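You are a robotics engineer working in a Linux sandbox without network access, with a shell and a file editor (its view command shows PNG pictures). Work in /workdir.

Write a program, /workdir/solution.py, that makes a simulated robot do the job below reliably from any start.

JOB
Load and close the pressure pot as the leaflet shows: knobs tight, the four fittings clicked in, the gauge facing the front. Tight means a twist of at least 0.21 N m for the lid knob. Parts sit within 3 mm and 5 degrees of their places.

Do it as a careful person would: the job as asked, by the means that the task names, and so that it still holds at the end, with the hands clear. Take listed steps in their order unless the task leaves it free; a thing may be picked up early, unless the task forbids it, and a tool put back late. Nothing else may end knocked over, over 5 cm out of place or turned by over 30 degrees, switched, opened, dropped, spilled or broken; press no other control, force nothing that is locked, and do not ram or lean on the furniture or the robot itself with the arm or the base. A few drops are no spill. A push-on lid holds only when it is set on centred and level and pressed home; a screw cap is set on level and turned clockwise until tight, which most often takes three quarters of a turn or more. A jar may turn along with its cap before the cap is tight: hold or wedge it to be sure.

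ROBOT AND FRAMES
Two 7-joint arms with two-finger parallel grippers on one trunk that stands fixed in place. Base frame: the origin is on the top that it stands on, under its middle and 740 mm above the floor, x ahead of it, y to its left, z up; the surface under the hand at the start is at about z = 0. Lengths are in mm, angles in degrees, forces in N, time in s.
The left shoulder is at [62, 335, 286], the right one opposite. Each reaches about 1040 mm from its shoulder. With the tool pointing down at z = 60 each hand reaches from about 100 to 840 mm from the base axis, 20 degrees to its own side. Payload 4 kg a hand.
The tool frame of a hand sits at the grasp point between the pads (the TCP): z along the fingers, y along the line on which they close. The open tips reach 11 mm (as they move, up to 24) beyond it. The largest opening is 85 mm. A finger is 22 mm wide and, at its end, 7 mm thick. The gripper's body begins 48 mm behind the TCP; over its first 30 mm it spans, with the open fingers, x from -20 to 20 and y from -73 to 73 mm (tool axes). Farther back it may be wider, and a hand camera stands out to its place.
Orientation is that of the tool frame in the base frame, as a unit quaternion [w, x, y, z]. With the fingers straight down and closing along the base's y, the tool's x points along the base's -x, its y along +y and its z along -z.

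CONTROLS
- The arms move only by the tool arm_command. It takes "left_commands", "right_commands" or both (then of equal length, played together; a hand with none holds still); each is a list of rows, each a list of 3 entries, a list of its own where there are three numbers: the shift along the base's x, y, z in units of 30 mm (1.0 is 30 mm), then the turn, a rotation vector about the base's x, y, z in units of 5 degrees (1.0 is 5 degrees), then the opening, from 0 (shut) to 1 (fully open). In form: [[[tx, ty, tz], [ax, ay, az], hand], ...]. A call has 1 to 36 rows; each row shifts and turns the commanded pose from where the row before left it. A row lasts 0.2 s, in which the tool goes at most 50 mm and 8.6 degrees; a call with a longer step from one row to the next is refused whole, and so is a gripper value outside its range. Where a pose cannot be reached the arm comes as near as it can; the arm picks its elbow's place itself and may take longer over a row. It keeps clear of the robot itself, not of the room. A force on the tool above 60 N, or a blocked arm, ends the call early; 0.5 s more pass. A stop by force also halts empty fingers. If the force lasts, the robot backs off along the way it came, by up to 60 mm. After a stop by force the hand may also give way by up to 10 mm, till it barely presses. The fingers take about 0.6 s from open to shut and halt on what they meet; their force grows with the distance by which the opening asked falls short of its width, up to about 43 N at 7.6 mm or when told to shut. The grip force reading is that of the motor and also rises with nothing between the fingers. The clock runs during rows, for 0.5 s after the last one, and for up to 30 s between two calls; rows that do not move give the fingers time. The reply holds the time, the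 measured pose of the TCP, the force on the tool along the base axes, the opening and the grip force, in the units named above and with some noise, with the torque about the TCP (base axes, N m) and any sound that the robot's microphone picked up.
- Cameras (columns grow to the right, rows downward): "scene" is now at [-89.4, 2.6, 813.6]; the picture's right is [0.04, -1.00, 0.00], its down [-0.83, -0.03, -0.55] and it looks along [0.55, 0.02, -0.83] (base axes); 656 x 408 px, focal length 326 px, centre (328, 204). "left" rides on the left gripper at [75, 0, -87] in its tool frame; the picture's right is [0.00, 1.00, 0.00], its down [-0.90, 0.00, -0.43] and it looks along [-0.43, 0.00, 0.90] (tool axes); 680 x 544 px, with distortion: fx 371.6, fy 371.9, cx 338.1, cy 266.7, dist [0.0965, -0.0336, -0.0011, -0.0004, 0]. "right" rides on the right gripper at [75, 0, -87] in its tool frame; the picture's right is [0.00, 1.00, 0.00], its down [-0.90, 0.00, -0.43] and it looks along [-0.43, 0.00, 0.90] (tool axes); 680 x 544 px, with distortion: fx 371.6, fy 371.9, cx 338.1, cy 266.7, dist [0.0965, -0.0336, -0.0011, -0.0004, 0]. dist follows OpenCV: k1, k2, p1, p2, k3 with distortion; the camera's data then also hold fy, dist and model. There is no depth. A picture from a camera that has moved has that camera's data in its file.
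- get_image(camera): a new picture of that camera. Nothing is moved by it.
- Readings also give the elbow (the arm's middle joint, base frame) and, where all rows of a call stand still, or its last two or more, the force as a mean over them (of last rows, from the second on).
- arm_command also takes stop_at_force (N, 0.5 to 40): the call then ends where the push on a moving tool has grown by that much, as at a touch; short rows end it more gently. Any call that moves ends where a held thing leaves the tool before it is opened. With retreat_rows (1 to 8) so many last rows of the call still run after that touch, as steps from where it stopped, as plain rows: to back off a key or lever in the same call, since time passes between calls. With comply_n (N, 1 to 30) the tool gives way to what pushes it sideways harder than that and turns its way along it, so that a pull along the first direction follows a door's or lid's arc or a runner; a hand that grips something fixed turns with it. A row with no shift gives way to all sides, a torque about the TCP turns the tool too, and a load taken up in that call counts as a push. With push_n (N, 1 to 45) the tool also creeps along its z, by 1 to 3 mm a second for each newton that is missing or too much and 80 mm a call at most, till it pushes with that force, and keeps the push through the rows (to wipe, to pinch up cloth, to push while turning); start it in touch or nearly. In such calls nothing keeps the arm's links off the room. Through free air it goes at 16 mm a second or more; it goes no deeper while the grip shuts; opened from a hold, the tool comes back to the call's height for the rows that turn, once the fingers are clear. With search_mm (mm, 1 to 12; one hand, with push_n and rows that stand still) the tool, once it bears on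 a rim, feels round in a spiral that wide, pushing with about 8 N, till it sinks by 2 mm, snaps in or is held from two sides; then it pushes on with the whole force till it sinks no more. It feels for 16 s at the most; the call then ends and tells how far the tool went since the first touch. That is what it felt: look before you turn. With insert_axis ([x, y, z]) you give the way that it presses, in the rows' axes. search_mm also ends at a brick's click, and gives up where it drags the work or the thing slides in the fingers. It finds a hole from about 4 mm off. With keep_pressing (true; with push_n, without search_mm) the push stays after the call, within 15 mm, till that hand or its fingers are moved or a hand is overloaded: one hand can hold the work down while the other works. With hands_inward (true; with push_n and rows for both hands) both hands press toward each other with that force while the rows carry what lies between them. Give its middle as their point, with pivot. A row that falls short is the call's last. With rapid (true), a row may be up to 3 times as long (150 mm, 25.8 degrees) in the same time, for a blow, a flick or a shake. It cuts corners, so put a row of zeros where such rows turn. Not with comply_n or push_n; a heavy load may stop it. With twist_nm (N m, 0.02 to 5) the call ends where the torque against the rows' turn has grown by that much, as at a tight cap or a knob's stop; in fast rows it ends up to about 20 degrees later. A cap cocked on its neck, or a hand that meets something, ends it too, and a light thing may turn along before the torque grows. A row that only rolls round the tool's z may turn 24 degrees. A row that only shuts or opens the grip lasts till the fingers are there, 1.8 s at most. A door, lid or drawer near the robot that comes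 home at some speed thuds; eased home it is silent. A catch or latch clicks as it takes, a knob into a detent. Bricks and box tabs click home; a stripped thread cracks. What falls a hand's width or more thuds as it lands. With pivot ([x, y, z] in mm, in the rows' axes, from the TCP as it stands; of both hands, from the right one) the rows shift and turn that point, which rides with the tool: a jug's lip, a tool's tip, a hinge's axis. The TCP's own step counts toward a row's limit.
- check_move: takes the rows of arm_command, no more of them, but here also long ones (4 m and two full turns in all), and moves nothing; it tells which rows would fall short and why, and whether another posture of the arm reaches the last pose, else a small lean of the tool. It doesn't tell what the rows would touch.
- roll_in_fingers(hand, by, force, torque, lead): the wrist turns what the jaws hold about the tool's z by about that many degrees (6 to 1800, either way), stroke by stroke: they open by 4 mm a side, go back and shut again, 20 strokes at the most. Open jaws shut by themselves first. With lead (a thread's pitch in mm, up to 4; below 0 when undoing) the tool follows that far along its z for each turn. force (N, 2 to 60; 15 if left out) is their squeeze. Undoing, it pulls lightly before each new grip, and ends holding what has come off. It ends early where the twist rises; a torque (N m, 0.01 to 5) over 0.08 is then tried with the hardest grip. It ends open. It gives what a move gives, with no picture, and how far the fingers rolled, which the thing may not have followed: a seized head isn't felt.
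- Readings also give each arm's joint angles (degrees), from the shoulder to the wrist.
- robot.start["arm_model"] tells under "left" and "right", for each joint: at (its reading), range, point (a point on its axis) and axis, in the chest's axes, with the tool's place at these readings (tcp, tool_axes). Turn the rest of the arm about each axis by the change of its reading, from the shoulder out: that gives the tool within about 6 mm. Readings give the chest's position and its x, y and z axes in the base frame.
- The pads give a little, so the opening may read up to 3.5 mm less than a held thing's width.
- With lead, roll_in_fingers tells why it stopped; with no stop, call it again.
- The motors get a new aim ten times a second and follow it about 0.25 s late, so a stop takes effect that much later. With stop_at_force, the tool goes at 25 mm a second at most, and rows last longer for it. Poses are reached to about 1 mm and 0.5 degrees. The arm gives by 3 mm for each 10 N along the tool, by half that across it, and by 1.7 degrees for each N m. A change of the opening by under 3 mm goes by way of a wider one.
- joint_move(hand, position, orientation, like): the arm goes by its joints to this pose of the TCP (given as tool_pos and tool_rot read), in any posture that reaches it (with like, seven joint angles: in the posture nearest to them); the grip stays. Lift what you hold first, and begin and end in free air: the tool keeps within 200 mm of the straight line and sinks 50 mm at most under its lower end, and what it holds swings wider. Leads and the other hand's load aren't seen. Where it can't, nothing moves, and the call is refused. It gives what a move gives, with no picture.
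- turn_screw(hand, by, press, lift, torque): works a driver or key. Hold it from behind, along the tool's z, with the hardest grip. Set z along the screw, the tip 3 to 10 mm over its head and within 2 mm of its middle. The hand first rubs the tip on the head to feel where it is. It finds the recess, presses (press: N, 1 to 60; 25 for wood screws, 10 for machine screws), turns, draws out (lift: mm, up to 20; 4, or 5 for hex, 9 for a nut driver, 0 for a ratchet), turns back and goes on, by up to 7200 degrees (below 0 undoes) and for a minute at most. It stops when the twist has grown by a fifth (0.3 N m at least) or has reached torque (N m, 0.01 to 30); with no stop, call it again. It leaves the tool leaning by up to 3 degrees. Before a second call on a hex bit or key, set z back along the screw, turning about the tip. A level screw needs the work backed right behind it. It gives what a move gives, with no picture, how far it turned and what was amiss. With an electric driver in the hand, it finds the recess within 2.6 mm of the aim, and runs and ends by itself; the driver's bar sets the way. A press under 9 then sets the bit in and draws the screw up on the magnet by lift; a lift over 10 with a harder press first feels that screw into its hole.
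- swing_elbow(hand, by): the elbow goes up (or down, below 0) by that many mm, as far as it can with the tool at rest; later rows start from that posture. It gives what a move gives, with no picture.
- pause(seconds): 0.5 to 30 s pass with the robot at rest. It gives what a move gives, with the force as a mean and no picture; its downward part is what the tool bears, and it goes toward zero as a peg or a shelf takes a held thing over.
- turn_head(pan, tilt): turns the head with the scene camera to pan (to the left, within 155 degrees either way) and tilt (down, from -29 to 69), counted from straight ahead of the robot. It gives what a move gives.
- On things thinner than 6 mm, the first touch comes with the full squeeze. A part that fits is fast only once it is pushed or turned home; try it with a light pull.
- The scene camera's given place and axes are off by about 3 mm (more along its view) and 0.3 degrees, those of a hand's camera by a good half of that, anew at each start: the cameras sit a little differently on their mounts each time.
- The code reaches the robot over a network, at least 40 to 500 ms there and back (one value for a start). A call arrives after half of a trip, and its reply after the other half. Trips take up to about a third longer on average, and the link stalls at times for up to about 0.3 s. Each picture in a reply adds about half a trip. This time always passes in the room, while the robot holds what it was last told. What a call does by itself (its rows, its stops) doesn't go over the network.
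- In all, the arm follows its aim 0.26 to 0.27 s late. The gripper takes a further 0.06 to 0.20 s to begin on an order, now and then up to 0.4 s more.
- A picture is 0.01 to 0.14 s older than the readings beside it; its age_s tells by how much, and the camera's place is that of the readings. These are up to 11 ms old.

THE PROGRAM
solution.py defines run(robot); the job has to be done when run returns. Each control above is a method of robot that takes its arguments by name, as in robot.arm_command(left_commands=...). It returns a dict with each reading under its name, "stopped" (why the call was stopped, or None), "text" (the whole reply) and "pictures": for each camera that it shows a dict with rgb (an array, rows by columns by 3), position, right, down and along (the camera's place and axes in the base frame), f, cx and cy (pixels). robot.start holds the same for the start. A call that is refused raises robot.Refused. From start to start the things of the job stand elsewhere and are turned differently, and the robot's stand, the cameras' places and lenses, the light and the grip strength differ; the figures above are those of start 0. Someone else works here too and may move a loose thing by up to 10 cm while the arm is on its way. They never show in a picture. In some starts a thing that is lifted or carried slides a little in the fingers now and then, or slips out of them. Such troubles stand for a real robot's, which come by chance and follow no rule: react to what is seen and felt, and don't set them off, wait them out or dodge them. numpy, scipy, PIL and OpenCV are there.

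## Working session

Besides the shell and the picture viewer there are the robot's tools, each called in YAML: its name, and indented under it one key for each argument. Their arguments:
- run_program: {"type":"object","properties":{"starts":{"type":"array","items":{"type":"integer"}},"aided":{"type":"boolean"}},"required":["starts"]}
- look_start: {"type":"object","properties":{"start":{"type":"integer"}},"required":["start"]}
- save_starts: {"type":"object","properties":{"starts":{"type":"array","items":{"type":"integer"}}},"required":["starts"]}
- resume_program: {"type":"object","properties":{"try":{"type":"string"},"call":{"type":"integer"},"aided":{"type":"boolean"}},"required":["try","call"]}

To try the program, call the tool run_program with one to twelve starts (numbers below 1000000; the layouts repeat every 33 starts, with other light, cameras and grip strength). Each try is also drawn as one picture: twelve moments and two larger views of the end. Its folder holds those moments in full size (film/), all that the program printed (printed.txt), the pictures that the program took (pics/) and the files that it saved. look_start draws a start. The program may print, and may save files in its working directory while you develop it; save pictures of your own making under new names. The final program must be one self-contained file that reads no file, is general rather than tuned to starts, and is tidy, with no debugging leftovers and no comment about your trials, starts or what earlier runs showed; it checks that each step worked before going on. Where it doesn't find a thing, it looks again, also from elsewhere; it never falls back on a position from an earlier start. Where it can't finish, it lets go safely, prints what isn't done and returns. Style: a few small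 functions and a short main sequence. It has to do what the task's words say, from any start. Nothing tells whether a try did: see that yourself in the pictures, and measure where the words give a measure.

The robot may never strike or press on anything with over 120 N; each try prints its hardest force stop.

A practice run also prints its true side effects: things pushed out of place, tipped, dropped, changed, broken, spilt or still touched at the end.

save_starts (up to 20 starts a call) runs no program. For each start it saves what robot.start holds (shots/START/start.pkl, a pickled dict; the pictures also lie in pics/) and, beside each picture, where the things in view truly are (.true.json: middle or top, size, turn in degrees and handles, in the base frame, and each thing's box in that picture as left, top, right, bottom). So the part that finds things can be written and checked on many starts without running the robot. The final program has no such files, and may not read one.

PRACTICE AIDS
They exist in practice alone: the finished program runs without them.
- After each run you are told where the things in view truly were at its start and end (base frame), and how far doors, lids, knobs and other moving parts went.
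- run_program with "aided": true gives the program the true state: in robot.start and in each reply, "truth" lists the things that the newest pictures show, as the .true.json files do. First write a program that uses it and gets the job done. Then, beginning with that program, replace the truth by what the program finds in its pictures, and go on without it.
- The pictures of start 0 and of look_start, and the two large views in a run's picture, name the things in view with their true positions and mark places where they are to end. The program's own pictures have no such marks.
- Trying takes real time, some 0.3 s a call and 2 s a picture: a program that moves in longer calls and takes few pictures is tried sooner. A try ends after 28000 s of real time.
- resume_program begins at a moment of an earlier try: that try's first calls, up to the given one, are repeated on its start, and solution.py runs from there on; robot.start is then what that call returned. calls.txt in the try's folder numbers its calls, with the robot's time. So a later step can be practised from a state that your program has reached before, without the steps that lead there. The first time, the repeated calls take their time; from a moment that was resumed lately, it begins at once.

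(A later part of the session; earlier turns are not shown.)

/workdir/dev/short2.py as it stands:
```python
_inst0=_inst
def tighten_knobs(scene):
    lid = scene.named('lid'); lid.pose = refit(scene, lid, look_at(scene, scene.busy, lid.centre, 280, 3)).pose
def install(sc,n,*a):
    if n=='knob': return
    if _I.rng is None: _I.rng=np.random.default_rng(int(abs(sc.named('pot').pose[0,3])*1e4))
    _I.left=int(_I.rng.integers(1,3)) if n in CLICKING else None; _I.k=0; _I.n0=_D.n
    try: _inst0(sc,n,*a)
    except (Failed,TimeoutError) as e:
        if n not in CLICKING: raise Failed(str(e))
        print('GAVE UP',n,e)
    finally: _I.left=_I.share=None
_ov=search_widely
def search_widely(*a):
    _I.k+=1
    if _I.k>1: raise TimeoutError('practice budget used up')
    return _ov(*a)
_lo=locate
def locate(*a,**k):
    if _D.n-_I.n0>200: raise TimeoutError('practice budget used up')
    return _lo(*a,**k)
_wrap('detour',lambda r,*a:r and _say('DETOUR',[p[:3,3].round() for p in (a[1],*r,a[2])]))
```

run_program:
  starts: [97,93,72,74,77,83,90,96,33,34,35,45]
  aided: true

```text
start 97: the program ran to its end; ended at 1637 s after 586 calls; force stops 0; side effects: none; picture: runs/031_start97/film.png
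truly, at the start (base frame, mm): sealant bottle middle [465.0, 191.0, 57.0], turned -31.0 degrees; neck strainer middle [162.0, 364.0, 48.0], turned 28.0 degrees; lid seal middle [192.0, 221.0, 16.0], turned -92.0 degrees; pot lid middle [258.0, -223.0, 31.0], turned 24.0 degrees; lid knob middle [299.0, 140.0, 12.0], turned 99.0 degrees; lid knob middle [320.0, -68.0, 12.0], turned -80.0 degrees; lid knob middle [234.0, -28.0, 12.0], turned -143.0 degrees; dip tube middle [403.0, 332.0, 90.0], turned -70.0 degrees; pressure gauge middle [529.0, -159.0, 18.0], turned 16.0 degrees; safety valve middle [364.0, -359.0, 24.0], turned -92.0 degrees; air regulator middle [518.0, -197.0, 26.0], turned -160.0 degrees; tube stand middle [403.0, 332.0, 70.0], turned -70.0 degrees; strainer rack middle [290.0, 355.0, 43.0], turned -90.0 degrees; lid rest middle [275.0, -204.0, 6.0], turned -90.0 degrees; fittings rack middle [471.0, -224.0, 13.0], turned -90.0 degrees; leaflet middle [650.0, -200.0, 133.0], turned -90.0 degrees
truly, at the end (base frame, mm): pot lid middle [357.0, 20.0, 154.0], turned -90.0 degrees; lid knob middle [299.0, 140.0, 12.0], turned 99.0 degrees; lid knob middle [320.0, -68.0, 12.0], turned -80.0 degrees; lid knob middle [234.0, -28.0, 12.0], turned -143.0 degrees; dip tube middle [369.0, 20.0, 123.0], turned -153.0 degrees; pressure gauge middle [410.0, 20.0, 179.0], turned -89.0 degrees; safety valve middle [430.0, -303.0, 10.0], turned -15.0 degrees; air regulator middle [346.0, 53.0, 171.0], turned -26.0 degrees; strainer rack middle [290.0, 355.0, 43.0], turned -90.0 degrees; tube stand middle [403.0, 332.0, 70.0], turned -70.0 degrees
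the tube slipped out of the fingers; trying again
the regulator slipped out of the fingers; trying again
the valve slipped out of the fingers; trying again
the valve slipped out of the fingers; trying again
the fingers did not close on the valve; trying again
there is no safe grip on the valve; trying again
the right arm was held up; trying again
the right arm was held up; trying again
there is no safe grip on the valve; trying again
there is no safe grip on the valve; trying again
there is no safe grip on the valve; trying again
there is no safe grip on the valve; trying again
GAVE UP valve the valve could not be put in
the gauge slipped out of the fingers; trying again

start 93: the program ran to its end; ended at 1007 s after 402 calls; force stops 0; side effects: none; picture: runs/031_start93/film.png
truly, at the start (base frame, mm): sealant bottle middle [547.0, -43.0, 57.0], turned 103.0 degrees; neck strainer middle [289.0, 472.0, 48.0], turned 40.0 degrees; lid seal middle [421.0, 232.0, 16.0], turned -83.0 degrees; pot lid middle [196.0, -145.0, 25.0], turned -111.0 degrees; lid knob middle [236.0, 142.0, 12.0], turned 136.0 degrees; lid knob middle [266.0, 57.0, 12.0], turned -105.0 degrees; lid knob middle [350.0, -40.0, 12.0], turned -51.0 degrees; dip tube middle [559.0, 336.0, 90.0], turned -129.0 degrees; pressure gauge middle [474.0, -74.0, 34.0], turned 160.0 degrees; safety valve middle [443.0, -310.0, 24.0], turned 167.0 degrees; air regulator middle [574.0, 67.0, 26.0], turned 81.0 degrees; fittings rack middle [448.0, -174.0, 13.0], turned -103.0 degrees; tube stand middle [559.0, 336.0, 70.0], turned -129.0 degrees; strainer rack middle [340.0, 405.0, 43.0], turned -90.0 degrees; seal rest middle [421.0, 232.0, 6.0], turned -83.0 degrees;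 lid rest middle [316.0, -139.0, 6.0], turned -93.0 degrees
truly, at the end (base frame, mm): pot lid middle [407.0, 71.0, 154.0], turned -90.0 degrees; lid knob middle [236.0, 142.0, 12.0], turned 136.0 degrees; lid knob middle [266.0, 57.0, 12.0], turned -105.0 degrees; lid knob middle [350.0, -40.0, 12.0], turned -51.0 degrees; dip tube middle [420.0, 71.0, 123.0], turned -155.0 degrees; pressure gauge middle [461.0, 70.0, 179.0], turned -88.0 degrees; safety valve middle [397.0, 38.0, 169.0], turned 37.0 degrees; air regulator middle [397.0, 104.0, 171.0], turned -31.0 degrees; strainer rack middle [340.0, 405.0, 43.0], turned -90.0 degrees
the tube slipped out of the fingers; trying again
the regulator slipped out of the fingers; trying again
the valve slipped out of the fingers; trying again
the gauge slipped out of the fingers; trying again

start 72: the program ran to its end; ended at 1591 s after 631 calls; force stops 0; side effects: none; picture: runs/031_start72/film.png
truly, at the start (base frame, mm): sealant bottle middle [155.0, 165.0, 57.0], turned 166.0 degrees; neck strainer middle [309.0, 225.0, 48.0], turned -117.0 degrees; lid seal middle [418.0, 169.0, 16.0], turned -82.0 degrees; pot lid middle [248.0, -354.0, 25.0], turned -108.0 degrees; lid knob middle [290.0, 45.0, 12.0], turned -102.0 degrees; lid knob middle [241.0, -16.0, 12.0], turned -170.0 degrees; lid knob middle [323.0, -100.0, 12.0], turned -57.0 degrees; dip tube middle [475.0, 304.0, 90.0], turned -110.0 degrees; pressure gauge middle [432.0, -203.0, 34.0], turned -121.0 degrees; safety valve middle [550.0, 31.0, 24.0], turned -61.0 degrees; air regulator middle [438.0, -140.0, 26.0], turned -66.0 degrees; leaflet middle [670.0, -312.0, 133.0], turned -93.0 degrees; seal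 rest middle [418.0, 169.0, 6.0], turned -82.0 degrees; fittings rack middle [485.0, -270.0, 13.0], turned -90.0 degrees; strainer rack middle [340.0, 305.0, 43.0], turned -90.0 degrees; tube stand middle [475.0, 304.0, 70.0], turned -110.0 degrees
truly, at the end (base frame, mm): lid seal middle [419.0, -30.0, 132.0], turned 99.0 degrees; pot lid middle [407.0, -30.0, 154.0], turned -90.0 degrees; lid knob middle [290.0, 45.0, 12.0], turned -102.0 degrees; lid knob middle [241.0, -16.0, 12.0], turned -170.0 degrees; lid knob middle [323.0, -100.0, 12.0], turned -57.0 degrees; dip tube middle [419.0, -30.0, 123.0], turned -60.0 degrees; pressure gauge middle [212.0, 186.0, 11.0], turned -125.0 degrees; safety valve middle [396.0, -63.0, 169.0], turned -56.0 degrees; air regulator middle [396.0, 3.0, 171.0], turned -42.0 degrees; strainer rack middle [340.0, 305.0, 43.0], turned -90.0 degrees
the bottle slipped out of the fingers; trying again
the tube slipped out of the fingers; trying again
the regulator slipped out of the fingers; trying again
the valve slipped out of the fingers; trying again
the gauge slipped out of the fingers; trying again
GAVE UP gauge practice budget used up

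start 74: the program ran to its end; ended at 1273 s after 509 calls; force stops 0; side effects: none; picture: runs/031_start74/film.png
truly, at the start (base frame, mm): sealant bottle middle [443.0, 313.0, 57.0], turned -116.0 degrees; neck strainer middle [547.0, 389.0, 48.0], turned 167.0 degrees; lid seal middle [301.0, 319.0, 16.0], turned -82.0 degrees; pot lid middle [283.0, -134.0, 31.0], turned -171.0 degrees; lid knob middle [192.0, 97.0, 12.0], turned 168.0 degrees; lid knob middle [239.0, 186.0, 12.0], turned -117.0 degrees; lid knob middle [270.0, 16.0, 12.0], turned -117.0 degrees; dip tube middle [459.0, 425.0, 90.0], turned -86.0 degrees; pressure gauge middle [269.0, 59.0, 17.0], turned -144.0 degrees; safety valve middle [557.0, -115.0, 24.0], turned 104.0 degrees; air regulator middle [421.0, -125.0, 12.0], turned -48.0 degrees; fittings rack middle [466.0, -59.0, 13.0], turned -76.0 degrees; tube stand middle [459.0, 425.0, 70.0], turned -86.0 degrees; lid rest middle [322.0, -136.0, 6.0], turned -101.0 degrees; strainer rack middle [340.0, 455.0, 43.0], turned -90.0 degrees; leaflet middle [687.0, -114.0, 133.0], turned -89.0 degrees
truly, at the end (base frame, mm): lid seal middle [420.0, 120.0, 132.0], turned 169.0 degrees; pot lid middle [408.0, 120.0, 154.0], turned -90.0 degrees; lid knob middle [192.0, 97.0, 12.0], turned 168.0 degrees; lid knob middle [239.0, 186.0, 12.0], turned -117.0 degrees; lid knob middle [273.0, -17.0, 12.0], turned -118.0 degrees; dip tube middle [420.0, 120.0, 123.0], turned 175.0 degrees; pressure gauge middle [461.0, 120.0, 179.0], turned -89.0 degrees; safety valve middle [398.0, 87.0, 169.0], turned 175.0 degrees; air regulator middle [397.0, 153.0, 171.0], turned -116.0 degrees; strainer rack middle [340.0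, 455.0, 43.0], turned -90.0 degrees; tube stand middle [459.0, 425.0, 70.0], turned -86.0 degrees
the tube slipped out of the fingers; trying again
the regulator slipped out of the fingers; trying again
the valve slipped out of the fingers; trying again
the gauge slipped out of the fingers; trying again
the right arm was held up; trying again

start 77: the program ran to its end; ended at 617 s after 226 calls; force stops 0; side effects: pot seal on the floor; picture: runs/031_start77/film.png
truly, at the start (base frame, mm): sealant bottle middle [463.0, 162.0, 57.0], turned 69.0 degrees; neck strainer middle [117.0, -59.0, 48.0], turned -108.0 degrees; lid seal middle [355.0, -13.0, 16.0], turned 7.0 degrees; pot lid middle [796.0, -214.0, 26.0], turned 96.0 degrees; lid knob middle [424.0, -169.0, 12.0], turned 5.0 degrees; lid knob middle [486.0, -119.0, 12.0], turned -12.0 degrees; lid knob middle [610.0, -106.0, 12.0], turned 14.0 degrees; dip tube middle [317.0, 155.0, 90.0], turned -25.0 degrees; pressure gauge middle [672.0, 65.0, 34.0], turned -151.0 degrees; safety valve middle [647.0, -179.0, 24.0], turned 149.0 degrees; air regulator middle [919.0, 123.0, 26.0], turned -75.0 degrees; tube stand middle [317.0, 155.0, 70.0], turned -25.0 degrees; seal rest middle [355.0, -13.0, 6.0], turned 7.0 degrees; strainer rack middle [195.0, -60.0, 43.0], turned 0.0 degrees; leaflet middle [750.0, 299.0, 133.0], turned 0.0 degrees; fittings rack middle [723.0, 116.0, 13.0], turned 11.0 degrees
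truly, at the end (base frame, mm): sealant bottle middle [530.0, 20.0, 65.0], turned 132.0 degrees; neck strainer middle [531.0, 20.0, 86.0], turned 70.0 degrees; pot lid middle [796.0, -214.0, 26.0], turned 96.0 degrees; lid knob middle [424.0, -169.0, 12.0], turned 5.0 degrees; lid knob middle [486.0, -119.0, 12.0], turned -12.0 degrees; lid knob middle [610.0, -106.0, 12.0], turned 14.0 degrees; dip tube middle [317.0, 155.0, 90.0], turned -25.0 degrees; pressure gauge middle [672.0, 65.0, 34.0], turned -151.0 degrees; safety valve middle [647.0, -179.0, 24.0], turned 149.0 degrees; air regulator middle [919.0, 123.0, 26.0], turned -75.0 degrees
the seal slipped out of the fingers; trying again
the seal is not to be seen; trying again
Stopped: practice budget used up. Not done: seal, lid, knob, knob, knob, tightening the knobs, tube, regulator, valve, gauge

start 83: the program ran to its end; ended at 1339 s after 518 calls; force stops 0; side effects: none; picture: runs/031_start83/film.png
truly, at the start (base frame, mm): sealant bottle middle [460.0, 74.0, 57.0], turned 91.0 degrees; neck strainer middle [477.0, 361.0, 48.0], turned -132.0 degrees; lid seal middle [248.0, 161.0, 16.0], turned -68.0 degrees; pot lid middle [268.0, -304.0, 25.0], turned -30.0 degrees; lid knob middle [381.0, 119.0, 12.0], turned -91.0 degrees; lid knob middle [308.0, -104.0, 12.0], turned -18.0 degrees; lid knob middle [201.0, -7.0, 12.0], turned -25.0 degrees; dip tube middle [471.0, 200.0, 90.0], turned -128.0 degrees; pressure gauge middle [459.0, -199.0, 34.0], turned 67.0 degrees; safety valve middle [536.0, 57.0, 24.0], turned 158.0 degrees; air regulator middle [531.0, -49.0, 26.0], turned -139.0 degrees; strainer rack middle [340.0, 305.0, 43.0], turned -90.0 degrees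; tube stand middle [471.0, 200.0, 70.0], turned -128.0 degrees; fittings rack middle [462.0, -297.0, 13.0], turned -111.0 degrees; lid rest middle [304.0, -197.0, 6.0], turned -77.0 degrees; seal rest middle [248.0, 161.0, 6.0], turned -68.0 degrees
truly, at the end (base frame, mm): lid seal middle [420.0, -30.0, 132.0], turned -1.0 degrees; pot lid middle [407.0, -29.0, 154.0], turned -90.0 degrees; lid knob middle [381.0, 119.0, 12.0], turned -91.0 degrees; lid knob middle [308.0, -104.0, 12.0], turned -18.0 degrees; lid knob middle [201.0, -7.0, 12.0], turned -25.0 degrees; dip tube middle [420.0, -29.0, 123.0], turned 141.0 degrees; pressure gauge middle [461.0, -29.0, 179.0], turned -89.0 degrees; safety valve middle [397.0, -62.0, 169.0], turned -30.0 degrees; air regulator middle [397.0, 4.0, 171.0], turned 117.0 degrees; strainer rack middle [340.0, 305.0, 43.0], turned -90.0 degrees
the tube slipped out of the fingers; trying again
the regulator slipped out of the fingers; trying again
the valve slipped out of the fingers; trying again
the gauge slipped out of the fingers; trying again

start 90: the program ran to its end; ended at 1516 s after 543 calls; force stops 0; side effects: none; picture: runs/031_start90/film.png
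truly, at the start (base frame, mm): sealant bottle middle [428.0, 120.0, 57.0], turned 140.0 degrees; neck strainer middle [214.0, 446.0, 50.0], turned -173.0 degrees; lid seal middle [218.0, 313.0, 16.0], turned -80.0 degrees; pot lid middle [191.0, -156.0, 26.0], turned -13.0 degrees; lid knob middle [181.0, 184.0, 12.0], turned -98.0 degrees; lid knob middle [230.0, 73.0, 12.0], turned -90.0 degrees; lid knob middle [140.0, 25.0, 12.0], turned -77.0 degrees; dip tube middle [465.0, 318.0, 90.0], turned -111.0 degrees; pressure gauge middle [330.0, -25.0, 34.0], turned -121.0 degrees; safety valve middle [446.0, -237.0, 24.0], turned -33.0 degrees; air regulator middle [470.0, -181.0, 26.0], turned -3.0 degrees; fittings rack middle [385.0, -120.0, 13.0], turned -90.0 degrees; leaflet middle [599.0, -100.0, 133.0], turned -90.0 degrees; lid rest middle [184.0, -70.0, 6.0], turned -76.0 degrees; tube stand middle [465.0, 318.0, 70.0], turned -111.0 degrees; strainer rack middle [257.0, 451.0, 43.0], turned -107.0 degrees
truly, at the end (base frame, mm): pot lid middle [307.0, 120.0, 154.0], turned -90.0 degrees; lid knob middle [181.0, 184.0, 12.0], turned -98.0 degrees; lid knob middle [230.0, 73.0, 12.0], turned -90.0 degrees; lid knob middle [140.0, 25.0, 12.0], turned -77.0 degrees; dip tube middle [320.0, 120.0, 123.0], turned 177.0 degrees; pressure gauge middle [363.0, -37.0, 36.0], turned -112.0 degrees; safety valve middle [297.0, 87.0, 169.0], turned -33.0 degrees; air regulator middle [297.0, 153.0, 171.0], turned -52.0 degrees; strainer rack middle [258.0, 451.0, 43.0], turned -106.0 degrees
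the tube slipped out of the fingers; trying again
the regulator slipped out of the fingers; trying again
the valve slipped out of the fingers; trying again
the gauge slipped out of the fingers; trying again
the fingers did not close on the gauge; trying again
the gauge has moved; trying again
the gauge has moved; trying again
the gauge has moved; trying again
the gauge has moved; trying again
the gauge has moved; trying again
the gauge has moved; trying again
the gauge has moved; trying again
the left arm was held up; trying again
GAVE UP gauge practice budget used up

start 96: the program ran to its end; ended at 1330 s after 488 calls; force stops 0; side effects: none; picture: runs/031_start96/film.png
truly, at the start (base frame, mm): sealant bottle middle [447.0, 155.0, 57.0], turned -36.0 degrees; neck strainer middle [130.0, -106.0, 48.0], turned -175.0 degrees; lid seal middle [340.0, -110.0, 16.0], turned 1.0 degrees; pot lid middle [764.0, -245.0, 30.0], turned -66.0 degrees; lid knob middle [456.0, -98.0, 12.0], turned 54.0 degrees; lid knob middle [533.0, -89.0, 12.0], turned -13.0 degrees; lid knob middle [547.0, -189.0, 12.0], turned 19.0 degrees; dip tube middle [207.0, 63.0, 90.0], turned 1.0 degrees; pressure gauge middle [634.0, -114.0, 11.0], turned 57.0 degrees; safety valve middle [763.0, 146.0, 24.0], turned -141.0 degrees; air regulator middle [894.0, 46.0, 26.0], turned 25.0 degrees; seal rest middle [340.0, -110.0, 6.0], turned 1.0 degrees; tube stand middle [207.0, 63.0, 70.0], turned 1.0 degrees; leaflet middle [735.0, 280.0, 133.0], turned -1.0 degrees; strainer rack middle [195.0, -60.0, 43.0], turned 0.0 degrees; fittings rack middle [728.0, -25.0, 13.0], turned -32.0 degrees
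truly, at the end (base frame, mm): lid seal middle [530.0, 21.0, 132.0], turned 84.0 degrees; pot lid middle [529.0, 8.0, 154.0], turned 0.0 degrees; lid knob middle [456.0, -98.0, 12.0], turned 54.0 degrees; lid knob middle [533.0, -89.0, 12.0], turned -13.0 degrees; lid knob middle [547.0, -189.0, 12.0], turned 19.0 degrees; dip tube middle [529.0, 20.0, 123.0], turned 12.0 degrees; pressure gauge middle [529.0, 61.0, 179.0], turned 0.0 degrees; safety valve middle [562.0, -3.0, 169.0], turned 180.0 degrees; air regulator middle [496.0, -3.0, 171.0], turned -165.0 degrees
the tube slipped out of the fingers; trying again
the regulator slipped out of the fingers; trying again
the valve slipped out of the fingers; trying again
the gauge slipped out of the fingers; trying again

start 33: the program ran to its end; ended at 1350 s after 522 calls; force stops 0; side effects: none; picture: runs/031_start33/film.png
truly, at the start (base frame, mm): sealant bottle middle [627.0, 276.0, 57.0], turned 41.0 degrees; neck strainer middle [353.0, 336.0, 50.0], turned 161.0 degrees; lid seal middle [281.0, 193.0, 16.0], turned -90.0 degrees; pot lid middle [294.0, -287.0, 31.0], turned 178.0 degrees; lid knob middle [255.0, 85.0, 12.0], turned 12.0 degrees; lid knob middle [333.0, -107.0, 12.0], turned 6.0 degrees; lid knob middle [297.0, -28.0, 12.0], turned -56.0 degrees; dip tube middle [456.0, 200.0, 90.0], turned -58.0 degrees; pressure gauge middle [515.0, -150.0, 34.0], turned 129.0 degrees; safety valve middle [536.0, 44.0, 24.0], turned 148.0 degrees; air regulator middle [565.0, -288.0, 26.0], turned -20.0 degrees; tube stand middle [456.0, 200.0, 70.0], turned -58.0 degrees; strainer rack middle [396.0, 315.0, 43.0], turned -78.0 degrees; fittings rack middle [485.0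, -270.0, 13.0], turned -90.0 degrees; seal rest middle [281.0, 193.0, 6.0], turned -90.0 degrees; lid rest middle [331.0, -274.0, 6.0], turned -120.0 degrees
truly, at the end (base frame, mm): lid seal middle [420.0, -30.0, 132.0], turned 90.0 degrees; pot lid middle [408.0, -29.0, 154.0], turned -90.0 degrees; lid knob middle [255.0, 85.0, 12.0], turned 12.0 degrees; lid knob middle [333.0, -107.0, 12.0], turned 6.0 degrees; lid knob middle [297.0, -28.0, 12.0], turned -56.0 degrees; dip tube middle [421.0, -29.0, 123.0], turned -135.0 degrees; pressure gauge middle [462.0, -29.0, 179.0], turned -90.0 degrees; safety valve middle [397.0, -62.0, 169.0], turned -18.0 degrees; air regulator middle [398.0, 4.0, 171.0], turned 66.0 degrees; strainer rack middle [396.0, 315.0, 43.0], turned -78.0 degrees
the tube slipped out of the fingers; trying again
the regulator slipped out of the fingers; trying again
the valve slipped out of the fingers; trying again
the gauge slipped out of the fingers; trying again

start 34: the program ran to its end; ended at 1400 s after 497 calls; force stops 0; side effects: none; picture: runs/031_start34/film.png
truly, at the start (base frame, mm): sealant bottle middle [569.0, 335.0, 57.0], turned 175.0 degrees; neck strainer middle [477.0, 203.0, 48.0], turned -151.0 degrees; lid seal middle [339.0, 249.0, 16.0], turned -76.0 degrees; pot lid middle [296.0, -197.0, 30.0], turned 61.0 degrees; lid knob middle [333.0, 123.0, 12.0], turned -104.0 degrees; lid knob middle [267.0, 130.0, 12.0], turned -115.0 degrees; lid knob middle [237.0, 40.0, 12.0], turned 73.0 degrees; dip tube middle [429.0, 407.0, 90.0], turned -70.0 degrees; pressure gauge middle [432.0, -43.0, 34.0], turned 157.0 degrees; safety valve middle [335.0, 45.0, 24.0], turned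 -158.0 degrees; air regulator middle [542.0, -246.0, 26.0], turned -177.0 degrees; seal rest middle [339.0, 249.0, 6.0], turned -76.0 degrees; strainer rack middle [340.0, 405.0, 43.0], turned -90.0 degrees; tube stand middle [429.0, 407.0, 70.0], turned -70.0 degrees; lid rest middle [309.0, -152.0, 6.0], turned -111.0 degrees; fittings rack middle [485.0, -170.0, 13.0], turned -90.0 degrees
truly, at the end (base frame, mm): pot lid middle [407.0, 71.0, 154.0], turned -90.0 degrees; lid knob middle [333.0, 123.0, 12.0], turned -104.0 degrees; lid knob middle [267.0, 130.0, 12.0], turned -115.0 degrees; lid knob middle [237.0, 40.0, 12.0], turned 73.0 degrees; dip tube middle [419.0, 71.0, 123.0], turned -119.0 degrees; pressure gauge middle [465.0, 1.0, 19.0], turned 151.0 degrees; safety valve middle [396.0, 38.0, 169.0], turned 106.0 degrees; air regulator middle [396.0, 104.0, 171.0], turned 147.0 degrees; strainer rack middle [340.0, 405.0, 43.0], turned -90.0 degrees; tube stand middle [429.0, 407.0, 70.0], turned -70.0 degrees
the tube slipped out of the fingers; trying again
the regulator slipped out of the fingers; trying again
the valve slipped out of the fingers; trying again
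the gauge slipped out of the fingers; trying again
the gauge is not to be seen; trying again
GAVE UP gauge practice budget used up

start 35: the program ran to its end; ended at 1196 s after 456 calls; force stops 0; side effects: none; picture: runs/031_start35/film.png
truly, at the start (base frame, mm): sealant bottle middle [513.0, 173.0, 57.0], turned -24.0 degrees; neck strainer middle [598.0, 419.0, 48.0], turned 15.0 degrees; lid seal middle [257.0, 270.0, 16.0], turned -117.0 degrees; pot lid middle [196.0, -135.0, 27.0], turned 84.0 degrees; lid knob middle [265.0, 138.0, 12.0], turned -100.0 degrees; lid knob middle [235.0, 77.0, 12.0], turned -74.0 degrees; lid knob middle [222.0, -5.0, 12.0], turned -102.0 degrees; dip tube middle [485.0, 290.0, 90.0], turned -96.0 degrees; pressure gauge middle [408.0, -93.0, 34.0], turned -130.0 degrees; safety valve middle [351.0, -267.0, 24.0], turned -165.0 degrees; air regulator middle [561.0, -81.0, 26.0], turned -117.0 degrees; strainer rack middle [340.0, 405.0, 43.0], turned -90.0 degrees; tube stand middle [485.0, 290.0, 70.0], turned -96.0 degrees; fittings rack middle [457.0, -185.0, 13.0], turned -73.0 degrees; leaflet middle [699.0, -150.0, 133.0], turned -90.0 degrees; lid rest middle [288.0, -146.0, 6.0], turned -86.0 degrees
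truly, at the end (base frame, mm): pot lid middle [407.0, 70.0, 154.0], turned -91.0 degrees; lid knob middle [265.0, 138.0, 12.0], turned -100.0 degrees; lid knob middle [235.0, 77.0, 12.0], turned -74.0 degrees; lid knob middle [222.0, -5.0, 12.0], turned -102.0 degrees; dip tube middle [420.0, 70.0, 123.0], turned -103.0 degrees; pressure gauge middle [461.0, 69.0, 179.0], turned -90.0 degrees; safety valve middle [397.0, 37.0, 169.0], turned 0.0 degrees; air regulator middle [397.0, 103.0, 171.0], turned -45.0 degrees; strainer rack middle [340.0, 405.0, 43.0], turned -90.0 degrees
the tube slipped out of the fingers; trying again
the regulator slipped out of the fingers; trying again
the valve slipped out of the fingers; trying again
the valve slipped out of the fingers; trying again
the gauge slipped out of the fingers; trying again

start 45: the program ran to its end; ended at 1644 s after 598 calls; force stops 0; side effects: none; picture: runs/031_start45/film.png
truly, at the start (base frame, mm): sealant bottle middle [488.0, 152.0, 57.0], turned 173.0 degrees; neck strainer middle [596.0, 152.0, 48.0], turned -163.0 degrees; lid seal middle [243.0, 171.0, 16.0], turned -67.0 degrees; pot lid middle [271.0, -361.0, 27.0], turned 50.0 degrees; lid knob middle [277.0, 24.0, 12.0], turned 100.0 degrees; lid knob middle [295.0, -35.0, 12.0], turned -79.0 degrees; lid knob middle [215.0, -154.0, 12.0], turned 105.0 degrees; dip tube middle [477.0, 289.0, 90.0], turned -111.0 degrees; pressure gauge middle [374.0, -163.0, 34.0], turned 42.0 degrees; safety valve middle [205.0, -98.0, 24.0], turned -100.0 degrees; air regulator middle [518.0, -33.0, 26.0], turned 3.0 degrees; leaflet middle [666.0, -285.0, 133.0], turned -89.0 degrees; fittings rack middle [485.0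, -270.0, 13.0], turned -90.0 degrees; tube stand middle [477.0, 289.0, 70.0], turned -111.0 degrees; strainer rack middle [340.0, 305.0, 43.0], turned -90.0 degrees; lid rest middle [342.0, -306.0, 6.0], turned -112.0 degrees
truly, at the end (base frame, mm): sealant bottle middle [433.0, -30.0, 69.0], turned 170.0 degrees; neck strainer middle [435.0, -30.0, 93.0], turned 136.0 degrees; lid seal middle [419.0, -30.0, 132.0], turned 99.0 degrees; pot lid middle [495.0, -33.0, 146.0], turned 89.0 degrees; lid knob middle [277.0, 24.0, 12.0], turned 100.0 degrees; lid knob middle [295.0, -35.0, 12.0], turned -79.0 degrees; lid knob middle [214.0, -154.0, 12.0], turned 106.0 degrees; dip tube middle [492.0, -33.0, 161.0], turned -9.0 degrees; pressure gauge middle [460.0, 127.0, 11.0], turned 78.0 degrees; safety valve middle [515.0, 0.0, 149.0], turned 106.0 degrees; air regulator middle [514.0, -66.0, 150.0], turned 12.0 degrees; strainer rack middle [340.0, 305.0, 43.0], turned -90.0 degrees
the tube slipped out of the fingers; trying again
the regulator slipped out of the fingers; trying again
the valve slipped out of the fingers; trying again
the gauge slipped out of the fingers; trying again
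the gauge does not go into its place; trying again
GAVE UP gauge practice budget used up
```

```bash
cd /workdir; cp dev/final_v26.py solution.py; for s in 72 45; do echo "--- $s"; sed -n '/===== gauge/,$p' runs/031_start$s/trace.txt | grep -v "FAILED in transfer" | cut -c1-150; done; echo --- 77;  sed -n '/===== seal/,$p' runs/031_start77/trace.txt | cut -c1-200 | head -12
```

```text
--- 72
[415 t1021] ===== gauge
[421 t1032] located gauge@[ 432 -203   34] t0/0 err[ 0.5 -0.3 -0.3] y1 [0.69 1.9 0.67]
[421 t1032] plan right c1.7 w22+11 lean 0/0  [459. -30. 145.]
[434 t1059] INJECT drop gauge [ 432. -202.  292.]
[435 t1061]    arm_command [ 431.9 -202.1  291.4] f [ 0.8 -0.3  0.2] ['heard: thud']
[455 t1111] located gauge@[ 386 -152   10] t92/90 err[-0.1 -0.3 -1. ] y-0 [0.59 2.2 0.81]
[455 t1111] plan left c9.9 w68+11 lean 40/40  [239. 165.  13.]
[472 t1158] SET DOWN
[488 t1187] located gauge@[211 185  10] t92/90 err[ 0.1 -0.2 -0.8] y-0 [0.79 3.0 0.92]
[488 t1187] plan right c4.9 w68+11 lean 0/0  [240. 166.  13.]
[508 t1246] SET DOWN
[527 t1288] located gauge@[213 186  11] t92/90 err[ 0.1  0.3 -0.4] y0 [0.78 3.0 0.91]
[527 t1288] plan right c5.3 w43+11 lean 0/0  [240. 166.  13.]
[547 t1355] SET DOWN
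[566 t1402] located gauge@[213 185  10] t92/90 err[ 0.2 -0.  -0.9] y-0 [0.79 3.0 0.89]
[566 t1402] plan right c5.7 w44+11 lean 0/0  [240. 166.  14.]
[584 t1461] SET DOWN
[603 t1507] located gauge@[214 185  10] t92/90 err[ 0.7  0.1 -0.7] y-0 [0.78 3.0 0.91]
[603 t1507] plan right c5.4 w44+11 lean 0/0  [240. 166.  13.]
[623 t1573] SET DOWN
[624 t1577]    {'stop_at_force': 4} [202.3 193.2  24.1] f [ 0.2 -0.5  0.3] ['stopped in row 20 (right hand): touch']
[631 t1591] end; cpu 230 real 2059
--- 45
[387 t914] ===== gauge
[396 t946] located gauge@[ 375 -163   34] t0/0 err[ 0.6 -0.1 -0.3] y0 [0.74 1.9 0.96]
[396 t946] plan left c1.9 w22+11 lean 10/10  [460. -30. 145.]
[411 t977] INJECT drop gauge [ 370. -164.  293.]
[412 t978]    arm_command [ 369.7 -164.4  293.2] f [0.  0.8 0.5] ['heard: thud']
[427 t1019] EXAMINE gauge@[ 371 -163   34] t0/90 err[110.2 -31.1  22.7] y-91 4 views -> gauge@[ 260 -132   11] t91/90 err[-0.7 -0.3 -0.3] y2
[441 t1065] located gauge@[ 260 -132   10] t91/90 err[-0.6 -0.2 -0.7] y0 [0.83 3.0 0.92]
[441 t1065] plan left c14.3 w43+11 lean 11/3  [565. 140.   8.]
[459 t1112] SET DOWN
[460 t1117]    {'stop_at_force': 4} [517.5 138.9  28.6] f [-0.4 -0.1  0.4] ['stopped in row 21 (left hand): touch']
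[478 t1165] located gauge@[533 139  11] t91/90 err[ 0.   0.4 -0.3] y-0 [0.83 3.0 0.95]
[478 t1165] plan right c7.4 w43+11 lean 51/40  [460. -30. 145.]
[495 t1214] held w 42.8 gauge@[459 -30 240] t0/90 err[ -73.8 -169.2  229. ] y-180
[500 t1222]    {'stop_at_force': 5} [449.  -30.5 204.5] f [ 2.6 -0.6 -0.4] ['heard: snap', 'stopped in row 7 (right hand): touch']
[500 t1222] seated [ 0.9 -0.2 -0.4]
[507 t1239] located gauge@[461 -30 178] t0/0 err[ 0.3  0.7 -1. ] y-1 [0.61 2.0 0.69]
[507 t1239] plan right c1.8 w43+11 lean 0/0  [460. -30. 145.]
[522 t1271] held w 42.6 gauge@[460 -31 240] t0/0 err[-0.9  0.4 61.4] y-180
[523 t1272]    {'stop_at_force': 5} [460.8 -29.8 258.6] f [ 1.2 -0.4 -6.3] ['heard: pop', 'stopped in row 4 (right hand): touch']
[529 t1281]    {'stop_at_force': 5} [462.1 -30.  233.8] f [ 0.   0.  -3.5] ['stopped in row 10 (right hand): touch']
[530 t1294]    {'push_n': 18} [463.6 -25.8 227.2] f [ 1.9  0.  -3.7] ['the right tool went since the first touch: [1.4, 4.1, -6.4]', 'stopped in row 4
[531 t1303]    {'push_n': 18} [471.7 -21.4 220. ] f [ 0.   0.  -3.2] ['the right tool went since the first touch: [8.6, 4.3, -7.6]', 'stopped in row 4
[536 t1312]    {'stop_at_force': 5} [457.1 -30.7 233.5] f [ 0.4  0.2 -5.2] ['stopped in row 11 (right hand): touch']
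[537 t1324]    {'push_n': 18} [463.6 -25.3 225.7] f [ 2.3 -0.3 -3.3] ['the right tool went since the first touch: [5.9, 5.2, -7.2]', 'stopped in row 4
[538 t1332]    {'push_n': 18} [470.8 -20.7 219.7] f [ 1.1 -0.4 -3. ] ['the right tool went since the first touch: [6.0, 4.2, -5.7]', 'stopped in row 4
[542 t1340]    {'stop_at_force': 5} [460.6 -29.2 233.2] f [-0.5  0.  -4.6] ['stopped in row 11 (right hand): touch']
[543 t1357]    {'push_n': 18} [463.8 -27.3 227. ] f [-0.3  0.8 -0.7] ['the right tool went since the first touch: [3.4, 1.8, -5.9]']
[544 t1364]    {'push_n': 18} [471.7 -25.3 218. ] f [ 1.7  0.4 -3.4] ['the right tool went since the first touch: [7.7, 2.0, -8.9]', 'stopped in row 4
[548 t1372]    {'stop_at_force': 5} [460.4 -31.9 231.8] f [ 1.6  0.8 -1.7] ['stopped in row 11 (right hand): touch']
[549 t1389]    {'push_n': 18} [462. -28. 228.] f [0.5 0.5 5.1] ['the right tool went since the first touch: [0.9, 3.9, -3.5]']
[550 t1397]    {'push_n': 18} [468.5 -30.2 218.4] f [ 0.3 -0.1 -2.4] ['the right tool went since the first touch: [6.6, -2.3, -9.5]', 'stopped in row 
[551 t1414]    {'push_n': 18} [474.3 -26.3 215.3] f [-0.3  0.1  4. ] ['the right tool went since the first touch: [5.2, 4.2, -2.9]']
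[557 t1425]    {'stop_at_force': 5} [466.2 -30.6 230.3] f [ 1.3  0.8 -4.7] ['stopped in row 11 (right hand): touch']
[558 t1442]    {'push_n': 18} [468.7 -25.9 224.4] f [1.8 1.4 2.1] ['the right tool went since the first touch: [2.0, 4.4, -5.4]']
[559 t1453]    {'push_n': 18} [469.  -18.9 215.9] f [ 1.6  0.3 -3.3] ['the right tool went since the first touch: [0.2, 7.0, -8.4]', 'stopped in row 4
[565 t1464]    {'stop_at_force': 5} [455.7 -30.5 231.3] f [ 1.4  0.3 -4.7] ['stopped in row 11 (right hand): touch']
[566 t1481]    {'push_n': 18} [456.7 -24.9 224.9] f [ 0.7 -1.6 -0.6] ['the right tool went since the first touch: [0.5, 5.2, -5.5]']
[567 t1496]    {'push_n': 18} [460.2 -29.  214.4] f [ 0.7  0.2 -3.1] ['the right tool went since the first touch: [3.3, -4.1, -10.0]', 'stopped in row
[568 t1503]    {'push_n': 18} [463.3 -29.5 214.5] f [ 2.1  0.6 -2.6] ['the right tool went since the first touch: [2.8, -0.7, 0.0]', 'stopped in row 4
[574 t1513]    {'stop_at_force': 5} [468.5 -30.7 225.6] f [ 0.8  0.1 -2.7] ['stopped in row 12 (right hand): touch']
[575 t1530]    {'push_n': 18} [467.2 -26.4 221. ] f [ 2.5 -1.7  3.8] ['the right tool went since the first touch: [-1.2, 4.0, -4.3]']
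[576 t1546]    {'push_n': 18} [466.5 -27.7 211.4] f [ 1.1  0.  -1. ] ['the right tool went since the first touch: [-1.1, -1.4, -9.5]', 'stopped in row
[577 t1563]    {'push_n': 18} [467.6 -29.4 209.8] f [0.4 0.1 3.6] ['the right tool went since the first touch: [1.2, -1.6, -1.6]']
[583 t1574]    {'stop_at_force': 5} [453.8 -29.3 227.2] f [ 0.3  0.4 -4.2] ['stopped in row 12 (right hand): touch']
[584 t1591]    {'push_n': 18} [456.2 -34.5 220.2] f [1.9 2.5 1.5] ['the right tool went since the first touch: [2.7, -5.8, -5.8]']
[585 t1603]    {'push_n': 18} [456.3 -28.8 211.9] f [ 1.6  0.7 -3. ] ['the right tool went since the first touch: [0.1, 6.0, -8.4]', 'stopped in row 4
[586 t1607]    {'push_n': 18} [457.5 -28.6 210.8] f [ 0.9  0.3 -3.4] ['the right tool went since the first touch: [1.2, 0.0, -0.9]', 'stopped in row 4
[587 t1610]    arm_command [457.  -28.8 264.8] f [-0.4 -0.8 -0.1] ['heard: pop']
[587 t1610] FAILED in seat : the gauge does not go into its place
[590 t1623] SET DOWN
[598 t1644] end; cpu 142 real 2401
--- 77
[113 t325] ===== seal
[120 t339] located seal@[355 -13  15] t0/0 err[ 0.2 -0.  -0.5] [0.62 2.0 0.87]
[120 t339] plan left c1.4 w10+11 lean 0/0  [530.  20. 128.]
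[134 t371]    arm_command [354.7 -71.6 237.1] f [ 0.5 -0.2  1. ] ['heard: thud', 'stopped in row 6 (left hand): the held thing left the tool']
[135 t372]    arm_command [354.6 -71.6 236.8] f [ 0.1  0.7 -0.4] ['heard: thud, thud']
[135 t372] FAILED in transfer : the seal slipped out of the fingers
[136 t376]    joint_move [286.1 -13.4 217.4] f [0.  0.5 0.4] ['heard: thud']
[150 t404] EXAMINE seal@[356 -14   4] t0/0 err[  927.  -1560.7   739.8] 4 views -> None
[159 t435] EXAMINE seal@[530  20 132] t0/0 err[ 1100.8 -1526.8   867.5] 4 views -> None
[159 t435] overview
[215 t577] FAILED in locate : the seal is not to be seen
[223 t608] EXAMINE seal@[530  20 132] t0/0 err[ 1100.8 -1526.8   867.5] 4 views -> None
```

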